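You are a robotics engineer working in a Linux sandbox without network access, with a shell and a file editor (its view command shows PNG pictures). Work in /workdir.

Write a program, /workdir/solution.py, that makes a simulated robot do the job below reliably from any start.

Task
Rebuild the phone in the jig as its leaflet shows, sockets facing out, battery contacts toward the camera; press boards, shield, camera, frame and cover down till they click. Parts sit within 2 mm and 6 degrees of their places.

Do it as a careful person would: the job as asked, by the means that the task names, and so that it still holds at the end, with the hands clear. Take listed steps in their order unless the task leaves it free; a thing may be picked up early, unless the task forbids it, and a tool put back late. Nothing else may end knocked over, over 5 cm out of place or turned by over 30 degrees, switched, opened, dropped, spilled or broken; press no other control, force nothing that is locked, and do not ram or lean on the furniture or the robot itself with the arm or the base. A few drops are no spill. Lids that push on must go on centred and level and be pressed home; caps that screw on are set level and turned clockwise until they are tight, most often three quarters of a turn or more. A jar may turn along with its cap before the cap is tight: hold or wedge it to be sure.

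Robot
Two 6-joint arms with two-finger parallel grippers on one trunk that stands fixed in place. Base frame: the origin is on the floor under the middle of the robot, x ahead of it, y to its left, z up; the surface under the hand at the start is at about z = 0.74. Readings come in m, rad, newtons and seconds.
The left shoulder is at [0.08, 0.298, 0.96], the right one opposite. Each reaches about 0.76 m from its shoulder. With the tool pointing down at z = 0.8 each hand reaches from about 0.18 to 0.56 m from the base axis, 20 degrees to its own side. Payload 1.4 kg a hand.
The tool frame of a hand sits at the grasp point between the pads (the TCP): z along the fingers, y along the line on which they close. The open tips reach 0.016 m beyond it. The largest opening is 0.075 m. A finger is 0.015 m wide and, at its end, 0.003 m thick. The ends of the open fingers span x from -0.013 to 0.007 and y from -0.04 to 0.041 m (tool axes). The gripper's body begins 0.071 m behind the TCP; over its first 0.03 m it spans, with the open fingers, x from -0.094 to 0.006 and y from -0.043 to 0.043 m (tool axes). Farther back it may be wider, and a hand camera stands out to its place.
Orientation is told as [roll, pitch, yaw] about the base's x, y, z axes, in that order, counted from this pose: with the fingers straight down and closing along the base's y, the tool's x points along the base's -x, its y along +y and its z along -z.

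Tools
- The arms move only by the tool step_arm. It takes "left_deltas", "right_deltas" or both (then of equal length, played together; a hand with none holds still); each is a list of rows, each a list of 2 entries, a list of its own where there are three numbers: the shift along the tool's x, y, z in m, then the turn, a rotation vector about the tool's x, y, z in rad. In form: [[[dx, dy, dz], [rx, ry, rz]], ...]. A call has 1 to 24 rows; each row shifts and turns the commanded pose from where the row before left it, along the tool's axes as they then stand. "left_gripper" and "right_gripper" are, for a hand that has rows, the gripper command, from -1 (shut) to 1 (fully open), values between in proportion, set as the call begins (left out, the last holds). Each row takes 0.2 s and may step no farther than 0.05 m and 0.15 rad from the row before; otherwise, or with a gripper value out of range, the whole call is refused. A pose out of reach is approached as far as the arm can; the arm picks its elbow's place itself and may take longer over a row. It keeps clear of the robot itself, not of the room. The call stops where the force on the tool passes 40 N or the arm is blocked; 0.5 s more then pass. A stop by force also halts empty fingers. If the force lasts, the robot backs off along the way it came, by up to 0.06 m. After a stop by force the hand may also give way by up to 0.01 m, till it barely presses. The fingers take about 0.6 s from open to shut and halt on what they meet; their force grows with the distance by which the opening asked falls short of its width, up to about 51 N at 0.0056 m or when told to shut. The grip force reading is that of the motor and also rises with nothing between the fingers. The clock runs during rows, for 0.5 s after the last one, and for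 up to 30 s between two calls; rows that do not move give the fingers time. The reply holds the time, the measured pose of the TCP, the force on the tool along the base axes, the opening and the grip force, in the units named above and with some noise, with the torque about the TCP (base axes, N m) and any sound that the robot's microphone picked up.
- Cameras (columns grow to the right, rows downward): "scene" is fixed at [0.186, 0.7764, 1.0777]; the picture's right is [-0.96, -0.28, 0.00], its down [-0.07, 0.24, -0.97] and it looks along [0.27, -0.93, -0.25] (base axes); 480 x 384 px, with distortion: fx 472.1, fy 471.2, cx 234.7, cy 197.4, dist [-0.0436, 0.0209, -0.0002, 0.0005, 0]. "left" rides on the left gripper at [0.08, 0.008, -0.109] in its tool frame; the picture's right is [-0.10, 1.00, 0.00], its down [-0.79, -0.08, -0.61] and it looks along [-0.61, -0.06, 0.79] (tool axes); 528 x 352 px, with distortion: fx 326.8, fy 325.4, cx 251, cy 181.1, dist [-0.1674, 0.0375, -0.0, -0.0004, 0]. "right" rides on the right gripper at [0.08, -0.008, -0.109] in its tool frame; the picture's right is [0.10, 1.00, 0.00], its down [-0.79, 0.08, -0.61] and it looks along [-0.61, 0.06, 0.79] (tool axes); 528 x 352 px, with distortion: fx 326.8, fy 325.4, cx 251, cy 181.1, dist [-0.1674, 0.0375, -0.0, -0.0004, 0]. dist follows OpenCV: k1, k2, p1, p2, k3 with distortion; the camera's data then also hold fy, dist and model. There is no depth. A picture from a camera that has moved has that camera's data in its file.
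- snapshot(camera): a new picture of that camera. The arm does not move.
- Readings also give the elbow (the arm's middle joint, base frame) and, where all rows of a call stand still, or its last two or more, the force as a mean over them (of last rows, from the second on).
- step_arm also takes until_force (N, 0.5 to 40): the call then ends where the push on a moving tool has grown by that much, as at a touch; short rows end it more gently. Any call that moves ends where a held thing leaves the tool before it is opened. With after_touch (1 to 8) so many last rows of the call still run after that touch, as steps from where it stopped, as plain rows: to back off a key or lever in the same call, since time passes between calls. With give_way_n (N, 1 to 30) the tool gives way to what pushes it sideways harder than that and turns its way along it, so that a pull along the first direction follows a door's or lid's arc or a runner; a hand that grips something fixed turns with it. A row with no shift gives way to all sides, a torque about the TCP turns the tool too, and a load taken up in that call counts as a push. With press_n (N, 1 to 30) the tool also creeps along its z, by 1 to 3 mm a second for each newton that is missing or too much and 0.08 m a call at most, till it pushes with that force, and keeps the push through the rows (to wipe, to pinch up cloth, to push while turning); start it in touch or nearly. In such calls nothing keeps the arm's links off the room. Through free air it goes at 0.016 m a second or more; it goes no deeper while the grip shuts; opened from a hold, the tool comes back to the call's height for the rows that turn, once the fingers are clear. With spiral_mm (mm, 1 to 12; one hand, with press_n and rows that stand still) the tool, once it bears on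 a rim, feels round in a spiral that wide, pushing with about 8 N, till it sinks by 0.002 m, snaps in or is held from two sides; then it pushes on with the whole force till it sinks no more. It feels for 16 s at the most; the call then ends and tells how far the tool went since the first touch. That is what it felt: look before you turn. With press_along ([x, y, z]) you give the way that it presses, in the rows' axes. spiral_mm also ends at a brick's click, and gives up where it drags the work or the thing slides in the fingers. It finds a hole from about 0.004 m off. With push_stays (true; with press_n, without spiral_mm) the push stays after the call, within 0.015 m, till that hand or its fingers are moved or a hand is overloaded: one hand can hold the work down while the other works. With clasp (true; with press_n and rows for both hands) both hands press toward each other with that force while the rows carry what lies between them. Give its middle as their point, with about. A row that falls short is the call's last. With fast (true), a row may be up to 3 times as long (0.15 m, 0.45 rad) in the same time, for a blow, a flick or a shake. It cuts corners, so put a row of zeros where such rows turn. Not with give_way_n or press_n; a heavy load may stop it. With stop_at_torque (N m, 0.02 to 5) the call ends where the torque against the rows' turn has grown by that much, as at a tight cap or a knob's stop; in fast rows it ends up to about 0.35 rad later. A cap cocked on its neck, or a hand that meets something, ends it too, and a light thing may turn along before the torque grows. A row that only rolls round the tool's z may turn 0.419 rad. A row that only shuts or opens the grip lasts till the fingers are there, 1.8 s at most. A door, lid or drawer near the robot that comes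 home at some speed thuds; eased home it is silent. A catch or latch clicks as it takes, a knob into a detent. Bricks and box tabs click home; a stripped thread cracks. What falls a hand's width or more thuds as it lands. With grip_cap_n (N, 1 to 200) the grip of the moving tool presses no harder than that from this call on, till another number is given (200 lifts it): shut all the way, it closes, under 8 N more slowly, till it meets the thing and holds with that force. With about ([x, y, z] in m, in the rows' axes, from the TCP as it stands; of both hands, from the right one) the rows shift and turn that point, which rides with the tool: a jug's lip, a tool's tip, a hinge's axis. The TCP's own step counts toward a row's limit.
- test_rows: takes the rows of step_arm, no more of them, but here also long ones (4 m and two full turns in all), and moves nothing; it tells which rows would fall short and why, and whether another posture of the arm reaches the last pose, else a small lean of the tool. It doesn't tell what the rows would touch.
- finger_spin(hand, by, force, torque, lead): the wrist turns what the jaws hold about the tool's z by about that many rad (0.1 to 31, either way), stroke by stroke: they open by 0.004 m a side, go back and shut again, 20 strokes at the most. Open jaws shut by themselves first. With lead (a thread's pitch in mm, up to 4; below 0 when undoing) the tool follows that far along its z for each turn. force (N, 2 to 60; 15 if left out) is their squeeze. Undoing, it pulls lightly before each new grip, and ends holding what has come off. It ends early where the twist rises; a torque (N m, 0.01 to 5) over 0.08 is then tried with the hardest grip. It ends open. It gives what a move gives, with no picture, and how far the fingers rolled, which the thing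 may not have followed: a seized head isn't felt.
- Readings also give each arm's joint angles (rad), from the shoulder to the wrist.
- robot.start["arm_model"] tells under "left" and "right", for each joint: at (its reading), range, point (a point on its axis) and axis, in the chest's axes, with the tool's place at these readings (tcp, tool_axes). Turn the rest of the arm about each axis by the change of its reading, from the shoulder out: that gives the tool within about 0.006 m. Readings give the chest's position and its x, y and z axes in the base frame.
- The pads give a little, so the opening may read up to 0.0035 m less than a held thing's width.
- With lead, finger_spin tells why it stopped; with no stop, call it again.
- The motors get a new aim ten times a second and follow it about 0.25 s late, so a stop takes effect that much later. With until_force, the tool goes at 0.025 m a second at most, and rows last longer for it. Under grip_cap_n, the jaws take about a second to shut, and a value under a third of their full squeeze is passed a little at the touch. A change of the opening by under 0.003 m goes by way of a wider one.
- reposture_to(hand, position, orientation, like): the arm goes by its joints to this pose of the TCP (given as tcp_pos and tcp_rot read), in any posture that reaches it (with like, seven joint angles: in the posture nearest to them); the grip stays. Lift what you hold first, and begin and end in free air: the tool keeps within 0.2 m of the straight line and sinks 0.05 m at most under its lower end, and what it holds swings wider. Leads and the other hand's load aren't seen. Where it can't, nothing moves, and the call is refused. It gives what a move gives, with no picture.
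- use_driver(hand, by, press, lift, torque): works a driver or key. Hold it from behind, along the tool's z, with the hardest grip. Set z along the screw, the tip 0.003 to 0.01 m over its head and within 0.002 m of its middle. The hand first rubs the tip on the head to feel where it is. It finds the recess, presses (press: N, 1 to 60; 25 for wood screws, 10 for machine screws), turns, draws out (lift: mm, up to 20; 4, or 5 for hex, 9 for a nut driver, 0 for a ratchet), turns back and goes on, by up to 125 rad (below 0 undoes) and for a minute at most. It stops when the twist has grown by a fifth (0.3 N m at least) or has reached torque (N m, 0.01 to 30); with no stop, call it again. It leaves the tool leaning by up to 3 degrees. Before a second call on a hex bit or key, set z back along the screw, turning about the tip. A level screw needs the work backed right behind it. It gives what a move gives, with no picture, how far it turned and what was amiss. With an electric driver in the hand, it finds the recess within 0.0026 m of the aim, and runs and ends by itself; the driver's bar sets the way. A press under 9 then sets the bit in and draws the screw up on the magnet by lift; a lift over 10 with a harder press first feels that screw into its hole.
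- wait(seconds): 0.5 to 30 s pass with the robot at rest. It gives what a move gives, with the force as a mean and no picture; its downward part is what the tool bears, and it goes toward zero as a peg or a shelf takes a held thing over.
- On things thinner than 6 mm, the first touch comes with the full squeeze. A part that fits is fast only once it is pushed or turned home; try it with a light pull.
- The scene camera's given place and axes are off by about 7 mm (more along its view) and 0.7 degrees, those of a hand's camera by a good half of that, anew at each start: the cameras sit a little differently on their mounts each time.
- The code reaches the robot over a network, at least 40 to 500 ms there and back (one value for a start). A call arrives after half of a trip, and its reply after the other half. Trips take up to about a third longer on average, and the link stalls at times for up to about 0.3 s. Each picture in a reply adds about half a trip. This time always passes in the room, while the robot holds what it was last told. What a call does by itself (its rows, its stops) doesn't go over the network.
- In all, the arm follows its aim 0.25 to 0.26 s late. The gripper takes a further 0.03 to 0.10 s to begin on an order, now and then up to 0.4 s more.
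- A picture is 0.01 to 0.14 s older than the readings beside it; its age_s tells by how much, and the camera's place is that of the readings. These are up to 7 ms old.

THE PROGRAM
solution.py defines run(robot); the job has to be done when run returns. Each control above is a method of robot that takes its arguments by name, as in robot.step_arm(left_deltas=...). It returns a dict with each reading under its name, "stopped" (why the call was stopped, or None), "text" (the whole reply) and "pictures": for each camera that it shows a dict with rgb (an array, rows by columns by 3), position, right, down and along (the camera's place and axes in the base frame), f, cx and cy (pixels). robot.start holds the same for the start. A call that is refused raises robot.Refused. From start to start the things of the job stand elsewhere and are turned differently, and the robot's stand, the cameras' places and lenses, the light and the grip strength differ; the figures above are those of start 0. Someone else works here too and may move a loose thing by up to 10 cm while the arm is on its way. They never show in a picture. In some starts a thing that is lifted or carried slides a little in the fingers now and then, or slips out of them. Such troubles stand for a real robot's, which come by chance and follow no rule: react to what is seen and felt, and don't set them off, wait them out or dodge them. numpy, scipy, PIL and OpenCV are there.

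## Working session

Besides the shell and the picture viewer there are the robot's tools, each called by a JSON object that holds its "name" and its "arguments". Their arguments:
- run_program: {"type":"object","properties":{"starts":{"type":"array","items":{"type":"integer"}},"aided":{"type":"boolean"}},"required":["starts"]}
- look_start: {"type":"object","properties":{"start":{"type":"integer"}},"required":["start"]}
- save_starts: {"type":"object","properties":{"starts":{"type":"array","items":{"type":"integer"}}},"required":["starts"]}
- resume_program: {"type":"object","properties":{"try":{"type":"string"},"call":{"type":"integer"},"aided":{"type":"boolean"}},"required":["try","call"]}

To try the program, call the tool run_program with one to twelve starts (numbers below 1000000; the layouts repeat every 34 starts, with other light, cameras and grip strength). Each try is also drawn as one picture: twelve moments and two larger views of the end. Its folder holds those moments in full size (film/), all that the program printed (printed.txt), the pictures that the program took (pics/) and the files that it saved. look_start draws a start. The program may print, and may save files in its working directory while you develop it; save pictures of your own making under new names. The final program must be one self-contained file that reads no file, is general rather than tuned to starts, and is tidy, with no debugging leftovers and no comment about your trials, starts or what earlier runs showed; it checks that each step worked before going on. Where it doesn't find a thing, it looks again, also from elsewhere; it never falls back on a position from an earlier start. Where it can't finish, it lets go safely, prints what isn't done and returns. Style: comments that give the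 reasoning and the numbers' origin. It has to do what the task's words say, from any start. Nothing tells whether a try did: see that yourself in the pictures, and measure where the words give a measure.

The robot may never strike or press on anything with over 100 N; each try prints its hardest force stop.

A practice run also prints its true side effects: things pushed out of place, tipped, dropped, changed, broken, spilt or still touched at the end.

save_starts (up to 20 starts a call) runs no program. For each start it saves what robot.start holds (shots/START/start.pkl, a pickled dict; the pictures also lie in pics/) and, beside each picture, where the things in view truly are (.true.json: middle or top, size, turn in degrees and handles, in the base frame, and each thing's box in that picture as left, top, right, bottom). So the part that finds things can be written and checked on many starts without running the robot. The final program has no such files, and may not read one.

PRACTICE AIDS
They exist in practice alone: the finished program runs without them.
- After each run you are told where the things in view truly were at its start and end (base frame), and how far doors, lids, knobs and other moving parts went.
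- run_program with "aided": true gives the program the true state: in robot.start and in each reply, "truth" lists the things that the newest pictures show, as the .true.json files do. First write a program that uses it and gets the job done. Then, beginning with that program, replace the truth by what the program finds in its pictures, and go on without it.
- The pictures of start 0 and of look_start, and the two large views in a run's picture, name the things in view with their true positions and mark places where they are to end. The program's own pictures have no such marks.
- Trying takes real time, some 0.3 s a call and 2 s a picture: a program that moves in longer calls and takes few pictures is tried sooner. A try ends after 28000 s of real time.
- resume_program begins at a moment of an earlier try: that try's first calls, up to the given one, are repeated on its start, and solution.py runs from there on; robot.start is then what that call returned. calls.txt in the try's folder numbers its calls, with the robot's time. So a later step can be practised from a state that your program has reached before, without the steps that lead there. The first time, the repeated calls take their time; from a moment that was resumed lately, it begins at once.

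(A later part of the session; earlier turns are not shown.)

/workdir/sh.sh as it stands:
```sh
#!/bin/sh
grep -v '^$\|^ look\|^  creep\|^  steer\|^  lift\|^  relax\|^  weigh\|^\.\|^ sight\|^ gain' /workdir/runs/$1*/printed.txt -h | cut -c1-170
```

{"name": "run_program", "arguments": {"starts": [100,101,102,103,104,105,106,108,109,110,111,123], "aided": true}}

```text
start 100: the program ran to its end; ended at 607 s after 296 calls; force stops 0; side effects: none; picture: runs/060_start100/film.png
truly, at the start (base frame, m): blue earphone socket middle [0.474, 0.345, 0.756], turned -100.0 degrees; round gold buzzer motor middle [0.457, 0.251, 0.756], turned -100.0 degrees; black ringer speaker middle [0.415, 0.276, 0.756], turned -100.0 degrees; slim black battery middle [0.389, -0.057, 0.757], turned -9.0 degrees; teal logic board middle [0.525, 0.326, 0.756], turned -100.0 degrees; silver shield cover middle [0.527, 0.245, 0.753], turned -100.0 degrees; square camera module middle [0.466, 0.298, 0.758], turned -100.0 degrees; green port board middle [0.426, 0.339, 0.756], turned -100.0 degrees; white middle frame middle [0.498, -0.028, 0.755], turned -99.0 degrees; red back cover middle [0.482, -0.118, 0.755], turned -99.0 degrees; grey parts board middle [0.464, -0.069, 0.749], turned -99.0 degrees; white parts board middle [0.478, 0.288, 0.747], turned -100.0 degrees; stripped grey chassis middle [0.573, 0.098, 0.767], turned -90.0 degrees; cracked display middle [0.503, 0.503, 0.756], turned -90.0 degrees; black spares board middle [0.503, 0.503, 0.747], turned -90.0 degrees
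truly, at the end (base frame, m): blue earphone socket middle [0.474, 0.345, 0.756], turned -100.0 degrees; round gold buzzer motor middle [0.705, 0.2, 0.746], turned -106.0 degrees; black ringer speaker middle [0.415, 0.276, 0.756], turned -100.0 degrees; slim black battery middle [0.389, -0.057, 0.757], turned -9.0 degrees; teal logic board middle [0.582, 0.098, 0.77], turned -90.0 degrees; silver shield cover middle [0.597, 0.109, 0.771], turned -89.0 degrees; square camera module middle [0.466, 0.298, 0.758], turned -100.0 degrees; green port board middle [0.426, 0.339, 0.756], turned -100.0 degrees; white middle frame middle [0.498, -0.028, 0.755], turned -99.0 degrees; red back cover middle [0.482, -0.118, 0.755], turned -99.0 degrees; stripped grey chassis middle [0.573, 0.098, 0.767], turned -90.0 degrees; white parts board middle [0.478, 0.288, 0.747], turned -100.0 degrees; grey parts board middle [0.464, -0.069, 0.749], turned -99.0 degrees; phone rebuild leaflet middle [0.826, 0.064, 0.873], turned -92.0 degrees; red scrap tray middle [0.628, 0.488, 0.75], turned -90.0 degrees

start 101: the program ran to its end; ended at 229 s after 131 calls; force stops 0; side effects: ph shield is still touched; picture: runs/060_start101/film.png
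truly, at the start (base frame, m): blue earphone socket middle [0.484, 0.147, 0.756], turned -98.0 degrees; round gold buzzer motor middle [0.471, 0.052, 0.756], turned -98.0 degrees; black ringer speaker middle [0.428, 0.076, 0.756], turned -98.0 degrees; slim black battery middle [0.351, -0.185, 0.757], turned -15.0 degrees; teal logic board middle [0.536, 0.13, 0.756], turned -98.0 degrees; silver shield cover middle [0.541, 0.048, 0.753], turned -98.0 degrees; square camera module middle [0.478, 0.1, 0.758], turned -98.0 degrees; green port board middle [0.437, 0.139, 0.756], turned -98.0 degrees; white middle frame middle [0.462, -0.167, 0.755], turned -105.0 degrees; red back cover middle [0.436, -0.255, 0.755], turned -105.0 degrees; cracked display middle [0.453, 0.353, 0.756], turned -90.0 degrees; black spares board middle [0.453, 0.353, 0.747], turned -90.0 degrees; white parts board middle [0.491, 0.09, 0.747], turned -98.0 degrees; red scrap tray middle [0.578, 0.338, 0.75], turned -90.0 degrees; white key mat middle [0.484, 0.488, 0.778], turned -90.0 degrees; stripped grey chassis middle [0.523, -0.052, 0.767], turned -90.0 degrees
truly, at the end (base frame, m): blue earphone socket middle [0.484, 0.147, 0.756], turned -98.0 degrees; round gold buzzer motor middle [0.471, 0.052, 0.756], turned -98.0 degrees; black ringer speaker middle [0.428, 0.076, 0.756], turned -98.0 degrees; slim black battery middle [0.351, -0.185, 0.757], turned -15.0 degrees; teal logic board middle [0.532, -0.052, 0.77], turned -90.0 degrees; silver shield cover middle [0.547, -0.04, 0.772], turned -86.0 degrees; square camera module middle [0.478, 0.1, 0.758], turned -98.0 degrees; green port board middle [0.437, 0.139, 0.756], turned -98.0 degrees; white middle frame middle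 [0.462, -0.167, 0.755], turned -105.0 degrees; red back cover middle [0.436, -0.255, 0.755], turned -105.0 degrees; stripped grey chassis middle [0.523, -0.052, 0.767], turned -90.0 degrees; white parts board middle [0.491, 0.09, 0.747], turned -98.0 degrees; grey parts board middle [0.424, -0.205, 0.749], turned -105.0 degrees; phone rebuild leaflet middle [0.786, -0.06, 0.873], turned -92.0 degrees; black spares board middle [0.453, 0.353, 0.747], turned -90.0 degrees; red scrap tray middle [0.578, 0.338, 0.75], turned -90.0 degrees

start 102: the program ran to its end; ended at 819 s after 643 calls; force stops 0; side effects: none; picture: runs/060_start102/film.png
truly, at the start (base frame, m): blue earphone socket middle [0.48, 0.293, 0.756], turned -121.0 degrees; round gold buzzer motor middle [0.431, 0.211, 0.756], turned -121.0 degrees; black ringer speaker middle [0.4, 0.25, 0.756], turned -121.0 degrees; slim black battery middle [0.437, -0.091, 0.757], turned -30.0 degrees; teal logic board middle [0.521, 0.257, 0.756], turned -121.0 degrees; silver shield cover middle [0.494, 0.18, 0.753], turned -121.0 degrees; square camera module middle [0.455, 0.252, 0.758], turned -121.0 degrees; green port board middle [0.433, 0.305, 0.756], turned -121.0 degrees; white middle frame middle [0.549, -0.102, 0.755], turned -120.0 degrees; red back cover middle [0.502, -0.181, 0.755], turned -120.0 degrees; white parts board middle [0.463, 0.238, 0.747], turned -121.0 degrees; grey parts board middle [0.503, -0.129, 0.749], turned -120.0 degrees; stripped grey chassis middle [0.523, 0.048, 0.767], turned -90.0 degrees; cracked display middle [0.453, 0.453, 0.756], turned -90.0 degrees; black spares board middle [0.453, 0.453, 0.747], turned -90.0 degrees; red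 scrap tray middle [0.578, 0.438, 0.75], turned -90.0 degrees
truly, at the end (base frame, m): black ringer speaker middle [0.474, 0.034, 0.77], turned -90.0 degrees; slim black battery middle [0.435, -0.091, 0.757], turned -30.0 degrees; teal logic board middle [0.532, 0.048, 0.77], turned -90.0 degrees; white middle frame middle [0.523, 0.048, 0.77], turned -90.0 degrees; red back cover middle [0.5, -0.181, 0.755], turned -120.0 degrees; stripped grey chassis middle [0.523, 0.048, 0.767], turned -90.0 degrees; grey parts board middle [0.501, -0.128, 0.749], turned -120.0 degrees; white parts board middle [0.463, 0.238, 0.747], turned -121.0 degrees; phone rebuild leaflet middle [0.782, -0.071, 0.873], turned -96.0 degrees; red scrap tray middle [0.578, 0.438, 0.75], turned -90.0 degrees; cracked display middle [0.453, 0.453, 0.756], turned -90.0 degrees; black spares board middle [0.453, 0.453, 0.747], turned -90.0 degrees

start 103: the program ran to its end; ended at 175 s after 141 calls; force stops 0; side effects: ph shield is still touched; picture: runs/060_start103/film.png
truly, at the start (base frame, m): blue earphone socket middle [0.425, 0.201, 0.756], turned -64.0 degrees; round gold buzzer motor middle [0.467, 0.115, 0.756], turned -64.0 degrees; black ringer speaker middle [0.418, 0.111, 0.756], turned -64.0 degrees; slim black battery middle [0.452, -0.156, 0.757], turned -9.0 degrees; teal logic board middle [0.477, 0.215, 0.756], turned -64.0 degrees; silver shield cover middle [0.527, 0.151, 0.753], turned -64.0 degrees; square camera module middle [0.446, 0.158, 0.758], turned -64.0 degrees; green port board middle [0.39, 0.168, 0.756], turned -64.0 degrees; white middle frame middle [0.561, -0.127, 0.755], turned -99.0 degrees; red back cover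 middle [0.544, -0.217, 0.755], turned -99.0 degrees; white parts board middle [0.462, 0.157, 0.747], turned -64.0 degrees; cracked display middle [0.453, 0.403, 0.756], turned -90.0 degrees; black spares board middle [0.453, 0.403, 0.747], turned -90.0 degrees; stripped grey chassis middle [0.523, -0.002, 0.767], turned -90.0 degrees; red scrap tray middle [0.578, 0.388, 0.75], turned -90.0 degrees; grey parts board middle [0.527, -0.168, 0.749], turned -99.0 degrees
truly, at the end (base frame, m): blue earphone socket middle [0.425, 0.201, 0.756], turned -64.0 degrees; round gold buzzer motor middle [0.467, 0.115, 0.756], turned -64.0 degrees; black ringer speaker middle [0.418, 0.111, 0.756], turned -64.0 degrees; slim black battery middle [0.452, -0.156, 0.757], turned -9.0 degrees; teal logic board middle [0.532, -0.002, 0.77], turned -90.0 degrees; silver shield cover middle [0.542, 0.01, 0.772], turned -83.0 degrees; square camera module middle [0.446, 0.158, 0.758], turned -64.0 degrees; green port board middle [0.39, 0.168, 0.756], turned -64.0 degrees; white middle frame middle [0.561, -0.127, 0.755], turned -99.0 degrees; red back cover middle [0.544, -0.217, 0.755], turned -99.0 degrees; stripped grey chassis middle [0.523, -0.002, 0.767], turned -90.0 degrees; white parts board middle [0.462, 0.157, 0.747], turned -64.0 degrees; grey parts board middle [0.527, -0.168, 0.749], turned -99.0 degrees; phone rebuild leaflet middle [0.761, 0.052, 0.873], turned -88.0 degrees; red scrap tray middle [0.578, 0.388, 0.75], turned -90.0 degrees; cracked display middle [0.453, 0.403, 0.756], turned -90.0 degrees

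start 104: the program ran to its end; ended at 697 s after 652 calls; force stops 0; side effects: none; picture: runs/060_start104/film.png
truly, at the start (base frame, m): blue earphone socket middle [0.488, 0.298, 0.756], turned -120.0 degrees; round gold buzzer motor middle [0.44, 0.215, 0.756], turned -120.0 degrees; black ringer speaker middle [0.409, 0.253, 0.756], turned -120.0 degrees; slim black battery middle [0.34, -0.09, 0.757], turned -22.0 degrees; teal logic board middle [0.529, 0.262, 0.756], turned -120.0 degrees; silver shield cover middle [0.503, 0.185, 0.753], turned -120.0 degrees; square camera module middle [0.464, 0.256, 0.758], turned -120.0 degrees; green port board middle [0.441, 0.309, 0.756], turned -120.0 degrees; white middle frame middle [0.452, -0.086, 0.755], turned -112.0 degrees; red back cover middle [0.416, -0.171, 0.755], turned -112.0 degrees; cracked display middle [0.453, 0.453, 0.756], turned -90.0 degrees; grey parts board middle [0.41, -0.119, 0.749], turned -112.0 degrees; black spares board middle [0.453, 0.453, 0.747], turned -90.0 degrees; white parts board middle [0.472, 0.242, 0.747], turned -120.0 degrees; stripped grey chassis middle [0.523, 0.048, 0.767], turned -90.0 degrees; white key mat middle [0.484, 0.588, 0.778], turned -90.0 degrees
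truly, at the end (base frame, m): square camera module middle [0.569, 0.048, 0.771], turned -89.0 degrees; white middle frame middle [0.523, 0.048, 0.77], turned -90.0 degrees; red back cover middle [0.523, 0.048, 0.773], turned -90.0 degrees; cracked display middle [0.453, 0.453, 0.756], turned -90.0 degrees; black spares board middle [0.453, 0.453, 0.747], turned -90.0 degrees; white parts board middle [0.472, 0.242, 0.747], turned -120.0 degrees; grey parts board middle [0.41, -0.119, 0.749], turned -112.0 degrees; white key mat middle [0.484, 0.588, 0.778], turned -90.0 degrees; orange front cover middle [0.508, 0.588, 0.776], turned -90.0 degrees; green keypad phone body middle [0.508, 0.588, 0.771], turned -90.0 degrees; red scrap tray middle [0.578, 0.438, 0.75], turned -90.0 degrees

start 105: the program ran to its end; ended at 879 s after 842 calls; force stops 0; side effects: none; picture: runs/060_start105/film.png
truly, at the start (base frame, m): blue earphone socket middle [0.535, 0.149, 0.756], turned -102.0 degrees; round gold buzzer motor middle [0.515, 0.055, 0.756], turned -102.0 degrees; black ringer speaker middle [0.474, 0.082, 0.756], turned -102.0 degrees; slim black battery middle [0.433, -0.29, 0.757], turned 31.0 degrees; teal logic board middle [0.585, 0.128, 0.756], turned -102.0 degrees; silver shield cover middle [0.585, 0.047, 0.753], turned -102.0 degrees; square camera module middle [0.525, 0.102, 0.758], turned -102.0 degrees; green port board middle [0.487, 0.145, 0.756], turned -102.0 degrees; white middle frame middle [0.498, -0.198, 0.755], turned -59.0 degrees; red back cover middle [0.543, -0.278, 0.755], turned -59.0 degrees; grey parts board middle [0.498, -0.252, 0.749], turned -59.0 degrees; stripped grey chassis middle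 [0.573, -0.052, 0.767], turned -90.0 degrees; white key mat middle [0.534, 0.488, 0.778], turned -90.0 degrees; cracked display middle [0.503, 0.353, 0.756], turned -90.0 degrees; white parts board middle [0.537, 0.092, 0.747], turned -102.0 degrees; orange front cover middle [0.558, 0.488, 0.776], turned -90.0 degrees
truly, at the end (base frame, m): blue earphone socket middle [0.619, -0.035, 0.77], turned -90.0 degrees; round gold buzzer motor middle [0.619, -0.069, 0.77], turned -97.0 degrees; black ringer speaker middle [0.525, -0.067, 0.77], turned -90.0 degrees; slim black battery middle [0.557, -0.048, 0.77], turned -90.0 degrees; teal logic board middle [0.582, -0.052, 0.77], turned -90.0 degrees; silver shield cover middle [0.596, -0.041, 0.771], turned -90.0 degrees; square camera module middle [0.619, -0.052, 0.771], turned -91.0 degrees; green port board middle [0.525, -0.042, 0.77], turned -90.0 degrees; white middle frame middle [0.573, -0.052, 0.77], turned -90.0 degrees; red back cover middle [0.573, -0.052, 0.773], turned -90.0 degrees; grey parts board middle [0.498, -0.252, 0.749], turned -59.0 degrees; black spares board middle [0.503, 0.353, 0.747], turned -90.0 degrees

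start 106: the program ran to its end; ended at 185 s after 153 calls; force stops 0; side effects: none; picture: runs/060_start106/film.png
truly, at the start (base frame, m): blue earphone socket middle [0.488, 0.155, 0.756], turned -78.0 degrees; black ringer speaker middle [0.459, 0.069, 0.756], turned -78.0 degrees; slim black battery middle [0.397, -0.278, 0.757], turned 38.0 degrees; teal logic board middle [0.543, 0.156, 0.756], turned -78.0 degrees; silver shield cover middle [0.575, 0.081, 0.753], turned -78.0 degrees; square camera module middle [0.498, 0.108, 0.758], turned -78.0 degrees; green port board middle [0.446, 0.132, 0.756], turned -78.0 degrees; white middle frame middle [0.449, -0.178, 0.755], turned -52.0 degrees; red back cover middle [0.504, -0.252, 0.755], turned -52.0 degrees; grey parts board middle [0.456, -0.231, 0.749], turned -52.0 degrees; cracked display middle [0.503, 0.353, 0.756], turned -90.0 degrees; black spares board middle [0.503, 0.353, 0.747], turned -90.0 degrees; white parts board middle [0.513, 0.103, 0.747], turned -78.0 degrees; stripped grey chassis middle [0.573, -0.052, 0.767], turned -90.0 degrees; white key mat middle [0.534, 0.488, 0.778], turned -90.0 degrees; red scrap tray middle [0.628, 0.338, 0.75], turned -90.0 degrees
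truly, at the end (base frame, m): black ringer speaker middle [0.459, 0.069, 0.756], turned -78.0 degrees; slim black battery middle [0.397, -0.278, 0.757], turned 38.0 degrees; teal logic board middle [0.58, -0.051, 0.771], turned -90.0 degrees; silver shield cover middle [0.594, -0.041, 0.772], turned -91.0 degrees; green port board middle [0.446, 0.132, 0.756], turned -78.0 degrees; white middle frame middle [0.449, -0.178, 0.755], turned -52.0 degrees; red back cover middle [0.504, -0.252, 0.755], turned -52.0 degrees; stripped grey chassis middle [0.571, -0.051, 0.768], turned -91.0 degrees; white parts board middle [0.513, 0.103, 0.747], turned -78.0 degrees; grey parts board middle [0.456, -0.231, 0.749], turned -52.0 degrees; phone rebuild leaflet middle [0.828, -0.121, 0.873], turned -80.0 degrees; cracked display middle [0.503, 0.353, 0.756], turned -90.0 degrees; black spares board middle [0.503, 0.353, 0.747], turned -90.0 degrees; red scrap tray middle [0.628, 0.338, 0.75], turned -90.0 degrees; white key mat middle [0.534, 0.488, 0.778], turned -90.0 degrees; orange front cover middle [0.558, 0.488, 0.776], turned -90.0 degrees

start 108: the program ran to its end; ended at 340 s after 150 calls; force stops 0; side effects: ph shield is still touched; picture: runs/060_start108/film.png
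truly, at the start (base frame, m): blue earphone socket middle [0.495, 0.286, 0.756], turned -63.0 degrees; round gold buzzer motor middle [0.538, 0.2, 0.756], turned -63.0 degrees; black ringer speaker middle [0.489, 0.196, 0.756], turned -63.0 degrees; slim black battery middle [0.459, -0.169, 0.757], turned 32.0 degrees; teal logic board middle [0.547, 0.301, 0.756], turned -63.0 degrees; silver shield cover middle [0.598, 0.237, 0.753], turned -63.0 degrees; square camera module middle [0.516, 0.243, 0.758], turned -63.0 degrees; green port board middle [0.46, 0.253, 0.756], turned -63.0 degrees; white middle frame middle [0.522, -0.076, 0.755], turned -58.0 degrees; red back cover middle [0.569, -0.155, 0.755], turned -58.0 degrees; white parts board middle [0.532, 0.242, 0.747], turned -63.0 degrees; cracked display middle [0.453, 0.453, 0.756], turned -90.0 degrees; stripped grey chassis middle [0.523, 0.048, 0.767], turned -90.0 degrees; black spares board middle [0.453, 0.453, 0.747], turned -90.0 degrees; grey parts board middle [0.524, -0.129, 0.749], turned -58.0 degrees; red scrap tray middle [0.578, 0.438, 0.75], turned -90.0 degrees
truly, at the end (base frame, m): blue earphone socket middle [0.495, 0.286, 0.756], turned -63.0 degrees; round gold buzzer motor middle [0.538, 0.2, 0.756], turned -63.0 degrees; black ringer speaker middle [0.489, 0.196, 0.756], turned -63.0 degrees; slim black battery middle [0.459, -0.169, 0.757], turned 32.0 degrees; teal logic board middle [0.532, 0.048, 0.77], turned -90.0 degrees; silver shield cover middle [0.547, 0.059, 0.772], turned -88.0 degrees; square camera module middle [0.516, 0.243, 0.758], turned -63.0 degrees; green port board middle [0.46, 0.253, 0.756], turned -63.0 degrees; white middle frame middle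 [0.522, -0.076, 0.755], turned -58.0 degrees; red back cover middle [0.569, -0.155, 0.755], turned -58.0 degrees; stripped grey chassis middle [0.523, 0.048, 0.767], turned -90.0 degrees; grey parts board middle [0.524, -0.129, 0.749], turned -58.0 degrees; white parts board middle [0.532, 0.242, 0.747], turned -63.0 degrees; phone rebuild leaflet middle [0.796, -0.023, 0.873], turned -85.0 degrees; red scrap tray middle [0.578, 0.438, 0.75], turned -90.0 degrees; cracked display middle [0.453, 0.453, 0.756], turned -90.0 degrees

start 109: the program ran to its end; ended at 929 s after 880 calls; force stops 0; side effects: none; picture: runs/060_start109/film.png
truly, at the start (base frame, m): blue earphone socket middle [0.509, 0.185, 0.756], turned -87.0 degrees; round gold buzzer motor middle [0.514, 0.089, 0.756], turned -87.0 degrees; black ringer speaker middle [0.467, 0.105, 0.756], turned -87.0 degrees; slim black battery middle [0.395, -0.159, 0.757], turned -19.0 degrees; teal logic board middle [0.563, 0.177, 0.756], turned -87.0 degrees; silver shield cover middle [0.584, 0.098, 0.753], turned -87.0 degrees; square camera module middle [0.512, 0.137, 0.758], turned -87.0 degrees; green port board middle [0.464, 0.168, 0.756], turned -87.0 degrees; white middle frame middle [0.507, -0.15, 0.755], turned -109.0 degrees; red back cover middle [0.475, -0.236, 0.755], turned -109.0 degrees; grey parts board middle [0.466, -0.184, 0.749], turned -109.0 degrees; stripped grey chassis middle [0.523, -0.002, 0.767], turned -90.0 degrees; white parts board middle [0.526, 0.129, 0.747], turned -87.0 degrees; cracked display middle [0.453, 0.403, 0.756], turned -90.0 degrees; black spares board middle [0.453, 0.403, 0.747], turned -90.0 degrees; red scrap tray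 middle [0.578, 0.388, 0.75], turned -90.0 degrees
truly, at the end (base frame, m): blue earphone socket middle [0.581, 0.011, 0.772], turned -83.0 degrees; black ringer speaker middle [0.491, -0.031, 0.77], turned -83.0 degrees; slim black battery middle [0.395, -0.159, 0.757], turned -19.0 degrees; teal logic board middle [0.546, -0.011, 0.772], turned -83.0 degrees; silver shield cover middle [0.559, 0.002, 0.773], turned -81.0 degrees; green port board middle [0.488, -0.007, 0.77], turned -85.0 degrees; white middle frame middle [0.545, -0.009, 0.775], turned -84.0 degrees; red back cover middle [0.475, -0.236, 0.755], turned -109.0 degrees; stripped grey chassis middle [0.537, -0.012, 0.768], turned -83.0 degrees; white parts board middle [0.526, 0.129, 0.747], turned -87.0 degrees; grey parts board middle [0.466, -0.184, 0.749], turned -109.0 degrees; phone rebuild leaflet middle [0.765, 0.022, 0.873], turned -85.0 degrees; black spares board middle [0.453, 0.403, 0.747], turned -90.0 degrees; red scrap tray middle [0.578, 0.388, 0.75], turned -90.0 degrees

start 110: the program ran to its end; ended at 877 s after 618 calls; force stops 0; side effects: none; picture: runs/060_start110/film.png
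truly, at the start (base frame, m): blue earphone socket middle [0.479, 0.155, 0.756], turned -75.0 degrees; round gold buzzer motor middle [0.503, 0.062, 0.756], turned -75.0 degrees; black ringer speaker middle [0.454, 0.068, 0.756], turned -75.0 degrees; slim black battery middle [0.463, -0.228, 0.757], turned -5.0 degrees; teal logic board middle [0.534, 0.158, 0.756], turned -75.0 degrees; silver shield cover middle [0.57, 0.085, 0.753], turned -75.0 degrees; square camera module middle [0.491, 0.108, 0.758], turned -75.0 degrees; green port board middle [0.438, 0.129, 0.756], turned -75.0 degrees; white middle frame middle [0.569, -0.192, 0.755], turned -95.0 degrees; red back cover middle [0.559, -0.283, 0.755], turned -95.0 degrees; cracked display middle [0.453, 0.353, 0.756], turned -90.0 degrees; black spares board middle [0.453, 0.353, 0.747], turned -90.0 degrees; white parts board middle [0.507, 0.104, 0.747], turned -75.0 degrees; stripped grey chassis middle [0.523, -0.052, 0.767], turned -90.0 degrees; red scrap tray middle [0.578, 0.338, 0.75], turned -90.0 degrees; white key mat middle [0.484, 0.488, 0.778], turned -90.0 degrees
truly, at the end (base frame, m): black ringer speaker middle [0.474, -0.067, 0.77], turned -90.0 degrees; slim black battery middle [0.463, -0.228, 0.757], turned -5.0 degrees; teal logic board middle [0.532, -0.052, 0.77], turned -90.0 degrees; square camera module middle [0.569, -0.052, 0.771], turned -90.0 degrees; white middle frame middle [0.523, -0.052, 0.77], turned -90.0 degrees; red back cover middle [0.559, -0.283, 0.755], turned -95.0 degrees; stripped grey chassis middle [0.523, -0.052, 0.767], turned -90.0 degrees; white parts board middle [0.507, 0.104, 0.747], turned -75.0 degrees; grey parts board middle [0.538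, -0.235, 0.749], turned -95.0 degrees; phone rebuild leaflet middle [0.812, -0.076, 0.873], turned -91.0 degrees; red scrap tray middle [0.578, 0.338, 0.75], turned -90.0 degrees

start 111: the program ran to its end; ended at 983 s after 845 calls; force stops 0; side effects: none; picture: runs/060_start111/film.png
truly, at the start (base frame, m): blue earphone socket middle [0.536, 0.137, 0.756], turned -104.0 degrees; round gold buzzer motor middle [0.512, 0.044, 0.756], turned -104.0 degrees; black ringer speaker middle [0.472, 0.072, 0.756], turned -104.0 degrees; slim black battery middle [0.431, -0.288, 0.757], turned 3.0 degrees; teal logic board middle [0.585, 0.114, 0.756], turned -104.0 degrees; silver shield cover middle [0.582, 0.032, 0.753], turned -104.0 degrees; square camera module middle [0.524, 0.09, 0.758], turned -104.0 degrees; green port board middle [0.488, 0.134, 0.756], turned -104.0 degrees; white middle frame middle [0.532, -0.237, 0.755], turned -87.0 degrees; red back cover middle [0.534, -0.329, 0.755], turned -87.0 degrees; cracked display middle [0.453, 0.303, 0.756], turned -90.0 degrees; black spares board middle [0.453, 0.303, 0.747], turned -90.0 degrees; stripped grey chassis middle [0.523, -0.102, 0.767], turned -90.0 degrees; white parts board middle [0.536, 0.079, 0.747], turned -104.0 degrees; grey parts board middle [0.507, -0.284, 0.749], turned -87.0 degrees; red scrap tray middle [0.578, 0.288, 0.75], turned -90.0 degrees
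truly, at the end (base frame, m): blue earphone socket middle [0.536, 0.137, 0.756], turned -104.0 degrees; round gold buzzer motor middle [0.512, 0.044, 0.756], turned -104.0 degrees; black ringer speaker middle [0.472, 0.072, 0.756], turned -104.0 degrees; slim black battery middle [0.431, -0.288, 0.757], turned 3.0 degrees; teal logic board middle [0.585, 0.113, 0.756], turned -89.0 degrees; silver shield cover middle [0.582, 0.032, 0.753], turned -104.0 degrees; square camera module middle [0.524, 0.09, 0.758], turned -104.0 degrees; green port board middle [0.488, 0.135, 0.756], turned -104.0 degrees; white middle frame middle [0.532, -0.237, 0.755], turned -87.0 degrees; red back cover middle [0.534, -0.329, 0.755], turned -87.0 degrees; white parts board middle [0.536, 0.079, 0.747], turned -104.0 degrees; red scrap tray middle [0.578, 0.288, 0.75], turned -90.0 degrees; stripped grey chassis middle [0.523, -0.102, 0.767], turned -90.0 degrees; black spares board middle [0.453, 0.303, 0.747], turned -90.0 degrees; phone rebuild leaflet middle [0.814, -0.178, 0.873], turned -87.0 degrees; keypad phone leaflet middle [0.762, 0.438, 0.873], turned -90.0 degrees

start 123: the program ran to its end; ended at 372 s after 164 calls; force stops 0; side effects: none; picture: runs/060_start123/film.png
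truly, at the start (base frame, m): blue earphone socket middle [0.498, 0.278, 0.756], turned -77.0 degrees; round gold buzzer motor middle [0.519, 0.185, 0.756], turned -77.0 degrees; black ringer speaker middle [0.47, 0.192, 0.756], turned -77.0 degrees; slim black battery middle [0.451, -0.143, 0.757], turned 22.0 degrees; teal logic board middle [0.553, 0.28, 0.756], turned -77.0 degrees; silver shield cover middle [0.586, 0.206, 0.753], turned -77.0 degrees; square camera module middle [0.509, 0.232, 0.758], turned -77.0 degrees; green port board middle [0.457, 0.255, 0.756], turned -77.0 degrees; white middle frame middle [0.53, -0.062, 0.755], turned -68.0 degrees; red back cover middle [0.562, -0.148, 0.755], turned -68.0 degrees; white parts board middle [0.524, 0.227, 0.747], turned -77.0 degrees; cracked display middle [0.553, 0.453, 0.756], turned -90.0 degrees; black spares board middle [0.553, 0.453, 0.747], turned -90.0 degrees; stripped grey chassis middle [0.623, 0.048, 0.767], turned -90.0 degrees; grey parts board middle [0.522, -0.115, 0.749], turned -68.0 degrees; red scrap tray middle [0.678, 0.438, 0.75], turned -90.0 degrees
truly, at the end (base frame, m): blue earphone socket middle [0.498, 0.278, 0.756], turned -77.0 degrees; round gold buzzer motor middle [0.519, 0.185, 0.756], turned -77.0 degrees; black ringer speaker middle [0.47, 0.192, 0.756], turned -77.0 degrees; slim black battery middle [0.451, -0.143, 0.757], turned 22.0 degrees; teal logic board middle [0.632, 0.049, 0.772], turned -90.0 degrees; silver shield cover middle [0.646, 0.06, 0.772], turned -90.0 degrees; square camera module middle [0.509, 0.232, 0.758], turned -77.0 degrees; green port board middle [0.457, 0.255, 0.756], turned -77.0 degrees; white middle frame middle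 [0.53, -0.062, 0.755], turned -68.0 degrees; red back cover middle [0.562, -0.148, 0.755], turned -68.0 degrees; white parts board middle [0.524, 0.227, 0.747], turned -77.0 degrees; cracked display middle [0.553, 0.453, 0.756], turned -90.0 degrees; black spares board middle [0.553, 0.453, 0.747], turned -90.0 degrees; stripped grey chassis middle [0.623, 0.048, 0.767], turned -90.0 degrees; red scrap tray middle [0.678, 0.438, 0.75], turned -90.0 degrees; white key mat middle [0.584, 0.588, 0.778], turned -90.0 degrees
```

```bash
cd /workdir; for s in 100 101 102 103 104 105 106 108 109 110 111 123; do echo "## $s: $(grep -h '=====' runs/060_start$s/printed.txt | tail -1) | $(grep -v '^$' runs/060_start$s/printed.txt | tail -3 | cut -c1-110 | tr '\n' '|')"; done; for s in 101 103 106 108 123; do echo "#### $s"; ./sh.sh 060_start$s | grep -v '^  File\|^    \|^Traceback' | sed -n '/===== shield/,$p' | cut -c1-150; done
```

```text
## 100: ===== buzzer | RuntimeError: too many searches|POPPED 0 missing ['buzzer', 'camera', 'earphone socket', 'port board', 'speaker', 'frame', 'battery', 'cover']|END calls 296 real 869|
## 101: ===== shield | TypeError: can't multiply sequence by non-int of type 'numpy.bool'|POPPED 0 missing ['shield', 'buzzer', 'camera', 'earphone socket', 'port board', 'speaker', 'frame', 'battery'|END calls 131 real 333|
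## 102: ===== camera | RuntimeError: too many searches|POPPED 1 missing ['camera', 'battery', 'cover']|END calls 643 real 1160|
## 103: ===== shield | TypeError: can't multiply sequence by non-int of type 'numpy.bool'|POPPED 0 missing ['shield', 'buzzer', 'camera', 'earphone socket', 'port board', 'speaker', 'frame', 'battery'|END calls 141 real 260|
## 104: ===== cover | The cover has clicked in 2.1 mm and 0.8 degrees off its place.|POPPED 0 missing []|END calls 652 real 976|
## 105: ===== cover | The cover has clicked in 0.4 mm and 0.6 degrees off its place.|POPPED 0 missing []|END calls 842 real 1231|
## 106: ===== shield | TypeError: can't multiply sequence by non-int of type 'numpy.bool'|POPPED 0 missing ['shield', 'buzzer', 'camera', 'earphone socket', 'port board', 'speaker', 'frame', 'battery'|END calls 153 real 290|
## 108: ===== logic board | TypeError: can't multiply sequence by non-int of type 'numpy.bool'|POPPED 0 missing ['logic board', 'buzzer', 'camera', 'earphone socket', 'port board', 'speaker', 'frame', 'bat|END calls 150 real 556|
## 109: ===== frame | RuntimeError: too many searches|POPPED 0 missing ['frame', 'battery', 'cover']|END calls 880 real 1284|
## 110: ===== camera | prog.Trouble: the camera does not get into its place|POPPED 0 missing ['camera', 'battery', 'cover']|END calls 618 real 1280|
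## 111: ===== logic board | prog.Trouble: the logic board does not get into its place|POPPED 0 missing ['logic board', 'shield', 'buzzer', 'camera', 'earphone socket', 'port board', 'speaker', 'fr|END calls 845 real 1299|
## 123: ===== logic board | RuntimeError: too many searches|POPPED 1 missing ['logic board', 'buzzer', 'camera', 'earphone socket', 'port board', 'speaker', 'frame', 'bat|END calls 164 real 619|
#### 101
===== shield
pick[60] shield left 0 35
picked[84] tip [-0.  -1.9  0.4] rot [ 0.2 -1.6  2. ] 19.7
hover[93]  edge [0.7 0.7 4.8 0.6 0.2 0.3] F [-1.6  1.9  1. ] tips [-0.  -2.1  0.5] 19.7
rubbed[99]  edge [ 0.2 -0.   1.3  1.   0.7  0.3] F [-3.5  1.5  2.4] tips [-0.1 -2.1  0.5] 19.7
   [100] t=169.2  ['heard: snap']
   [101] t=171.3  ['heard: pop']
INSPECT[109] shield [-0.1  0.2  1.1  0.7 -0.7  4.7] sd [0.2 0.2 0.2 0.5 0.5 0.7] True 1
   TRUTH[109] shield xy [-1.   0.4] yaw 5.0 tilt 0 [0.771, 0.774] chassis [0.523, -0.052, 0.767] -90.0
The shield has clicked in 1.2 mm and 4.7 degrees off its place.
INSPECT[113] logic board [-0.2  0.4  0.1 -0.5 -0.  -0.5] sd [0.2 0.2 0.1 0.2 0.2 0.3] True 1
   TRUTH[113] logic board xy [-0.   0.2] yaw 0.0 tilt 0 [0.768, 0.772] chassis [0.523, -0.052, 0.767] -90.0
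INSPECT[117] shield [-0.1  0.2  1.1  0.7 -0.5  4.9] sd [0.2 0.2 0.1 0.5 0.5 0.7] True 1
   TRUTH[117] shield xy [-1.   0.4] yaw 5.0 tilt 0 [0.771, 0.774] chassis [0.523, -0.052, 0.767] -90.0
The shield has popped out.
===== shield
NUDGE[117]
TOUCH[117] shield
TypeError: can't multiply sequence by non-int of type 'numpy.bool'
POPPED 0 missing ['shield', 'buzzer', 'camera', 'earphone socket', 'port board', 'speaker', 'frame', 'battery', 'cover']
END calls 131 real 333
#### 103
===== shield
pick[40] shield left 0 30
picked[61] tip [-1.4 -0.3  0.6] rot [ 0.4 -0.8  0.3] 20.0
hover[63]  edge [-3.6  1.9 49.3 13.4  0.   0.6] F [ 0.4 -0.9 -0.3] tips [-1.3  0.1  2.1] 20.0
SETDOWN[63]
pick[77] shield left 0 30
picked[94] tip [-0.2 -2.6  0.2] rot [ 0.4  0.5 -1.5] 20.0
hover[107]  edge [ 0.4  0.3  4.4 -0.  -0.1  0. ] F [-2.8  2.   0.4] tips [-0.2 -2.8  0.1] 20.0
rubbed[115]  edge [-0.1 -0.7  0.5 -0.  -0.1 -0.2] F [-1.3  0.   0.2] tips [-0.2 -2.8  0. ] 20.0
INSPECT[127] shield [-0.5 -1.6  0.  -8.7 -3.6  3.1] sd [0.2 0.3 0.2 0.6 0.7 0.8] False 0
   TRUTH[127] shield xy [-1.  -4.6] yaw 7.0 tilt 6 [0.77, 0.775] chassis [0.523, -0.002, 0.767] -90.0
NUDGE[127]
TOUCH[127] shield
TypeError: can't multiply sequence by non-int of type 'numpy.bool'
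POPPED 0 missing ['shield', 'buzzer', 'camera', 'earphone socket', 'port board', 'speaker', 'frame', 'battery', 'cover']
END calls 141 real 260
#### 106
===== shield
pick[46] shield left 0 45
picked[65] tip [0.3 0.9 0.3] rot [-0.2 -0.4 -1. ] 19.7
hover[79]  edge [-0.4  0.   5.8 -0.2  0.1 -0. ] F [-2.   1.9  0.5] tips [0.1 0.6 0.3] 19.7
UNWIND[87] [-8.2  7.   1.5] tau [-0.78  0.76  2.28  1.96  0.5  -0.35] -> [ 0.8 -0.5  0.5] moved [-3.9 11.4 -2.5]
the shield does not go in
RECOVER[88] 19.7
   TRUTH[88] shield xy [-12.   -3.6] yaw 0.0 tilt 3 [0.771, 0.775] chassis [0.573, -0.052, 0.767] -90.0
hover[110]  edge [-0.4  0.4  4.3 -0.4  0.1  0.1] F [ 1.2 -0.7  1.3] tips [0.1 0.6 0.3] 19.7
rubbed[116]  edge [ 0.1  0.1  0.7 -0.3 -0.2  0. ] F [ 4.  -4.1  0.5] tips [0.  0.6 0.3] 19.7
INSPECT[128] shield [ 0.  -0.   0.  -0.3  0.1 -0.1] sd [0.2 0.2 0.1 0.4 0.5 0.8] False 0
   TRUTH[128] shield xy [ 1.  -0.6] yaw 0.0 tilt 1 [0.77, 0.773] chassis [0.571, -0.051, 0.768] -91.0
NUDGE[128]
TOUCH[128] shield
TypeError: can't multiply sequence by non-int of type 'numpy.bool'
POPPED 0 missing ['shield', 'buzzer', 'camera', 'earphone socket', 'port board', 'speaker', 'frame', 'battery', 'cover']
END calls 153 real 290
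#### 108
===== shield
pick[40] shield left 0 20
picked[70] tip [ 0.1 -2.   0.2] rot [ 0.3  0.6 -2.1] 19.8
hover[79]  edge [-0.9 -0.1  4.4  0.1 -0.5 -0.3] F [-3.8  1.6  0.8] tips [-0.  -2.1  0.2] 19.8
   [83] t=106.3  ['heard: snap']
rubbed[83]  edge [ 0.1  0.4  0.6  0.2 -0.5  0. ] F [ 5.5 -3.   1.7] tips [-0.  -2.1  0.2] 19.8
   [84] t=107.6  ['heard: pop']
INSPECT[92] shield [-0.3  0.   1.   0.4 -0.1  3.4] sd [0.2 0.2 0.2 0.5 0.6 0.5] True 1
   TRUTH[92] shield xy [-1.   0.4] yaw 3.0 tilt 0 [0.771, 0.774] chassis [0.523, 0.048, 0.767] -90.0
The shield has clicked in 1.1 mm and 3.4 degrees off its place.
INSPECT[96] logic board [-0.1 -0.1 -0.   2.3  0.6  0.4] sd [0.1 0.2 0.2 0.3 0.3 0.3] True 1
   TRUTH[96] logic board xy [-0.   0.2] yaw 0.0 tilt 0 [0.768, 0.772] chassis [0.523, 0.048, 0.767] -90.0
The logic board has popped out.
===== logic board
SEARCH[96]
FOUND[130] [529.5  45.  768.9   2.2  -1.4 -90.7]
   TRUTH[130] logic board xy [-0.   0.2] yaw 0.0 tilt 0 [0.768, 0.772] chassis [0.523, 0.048, 0.767] -90.0
SEARCH[130]
FOUND[132] [531.2  44.9 768.5   2.5   2.6 -91.5]
   TRUTH[132] logic board xy [-0.   0.2] yaw 0.0 tilt 0 [0.768, 0.772] chassis [0.523, 0.048, 0.767] -90.0
NUDGE[132]
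TOUCH[132] logic board
TypeError: can't multiply sequence by non-int of type 'numpy.bool'
POPPED 0 missing ['logic board', 'buzzer', 'camera', 'earphone socket', 'port board', 'speaker', 'frame', 'battery', 'cover']
END calls 150 real 556
#### 123
===== shield
pick[51] shield left 0 45
picked[82] tip [ 0.  -0.5  0.3] rot [-0.  -0.7  0. ] 19.6
hover[99]  edge [-0.  -0.5  1.9 -0.5  0.3  0. ] F [ 2.8 -1.4 -0.9] tips [-0.1 -0.8  0.4] 19.6
rubbed[107]  edge [-0.2 -0.5  1.8 -0.2  0.3  0.4] F [-0.9  0.5  1. ] tips [-0.1 -0.9  0.4] 19.6
   [108] t=135.1  ['heard: snap']
   [109] t=136.3  ['heard: pop, pop']
INSPECT[117] shield [-0.5  0.4  0.9  0.6  0.1 -0.2] sd [0.2 0.2 0.1 0.4 0.5 0.7] True 2
   TRUTH[117] shield xy [-1.  -0.6] yaw 0.0 tilt 0 [0.771, 0.774] chassis [0.623, 0.048, 0.767] -90.0
The shield has clicked in 1.2 mm and 0.6 degrees off its place.
INSPECT[121] logic board [-0.1 -0.2  1.2  0.4  0.1  0.2] sd [0.2 0.3 0.2 0.2 0.2 0.3] True 2
   TRUTH[121] logic board xy [-1.1  0.2] yaw 0.0 tilt 0 [0.77, 0.774] chassis [0.623, 0.048, 0.767] -90.0
The logic board has popped out.
===== logic board
SEARCH[121]
FOUND[135] [554.7 265.5 753.6  -0.9   1.8 -81.1]
   TRUTH[135] logic board xy [-1.1  0.2] yaw 0.0 tilt 0 [0.77, 0.774] chassis [0.623, 0.048, 0.767] -90.0
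pick[135] logic board left 0 45
the logic board is not where it was
RECOVER[138] 19.900000000000002
   TRUTH[138] logic board xy [-1.1  0.2] yaw 0.0 tilt 0 [0.77, 0.774] chassis [0.623, 0.048, 0.767] -90.0
SEARCH[138]
FOUND[164] [554.7 265.5 753.6  -0.9   1.8 -81.1]
   TRUTH[164] logic board xy [-1.1  0.2] yaw 0.0 tilt 0 [0.77, 0.774] chassis [0.623, 0.048, 0.767] -90.0
SEARCH[164]
RuntimeError: too many searches
POPPED 1 missing ['logic board', 'buzzer', 'camera', 'earphone socket', 'port board', 'speaker', 'frame', 'battery', 'cover']
END calls 164 real 619
```

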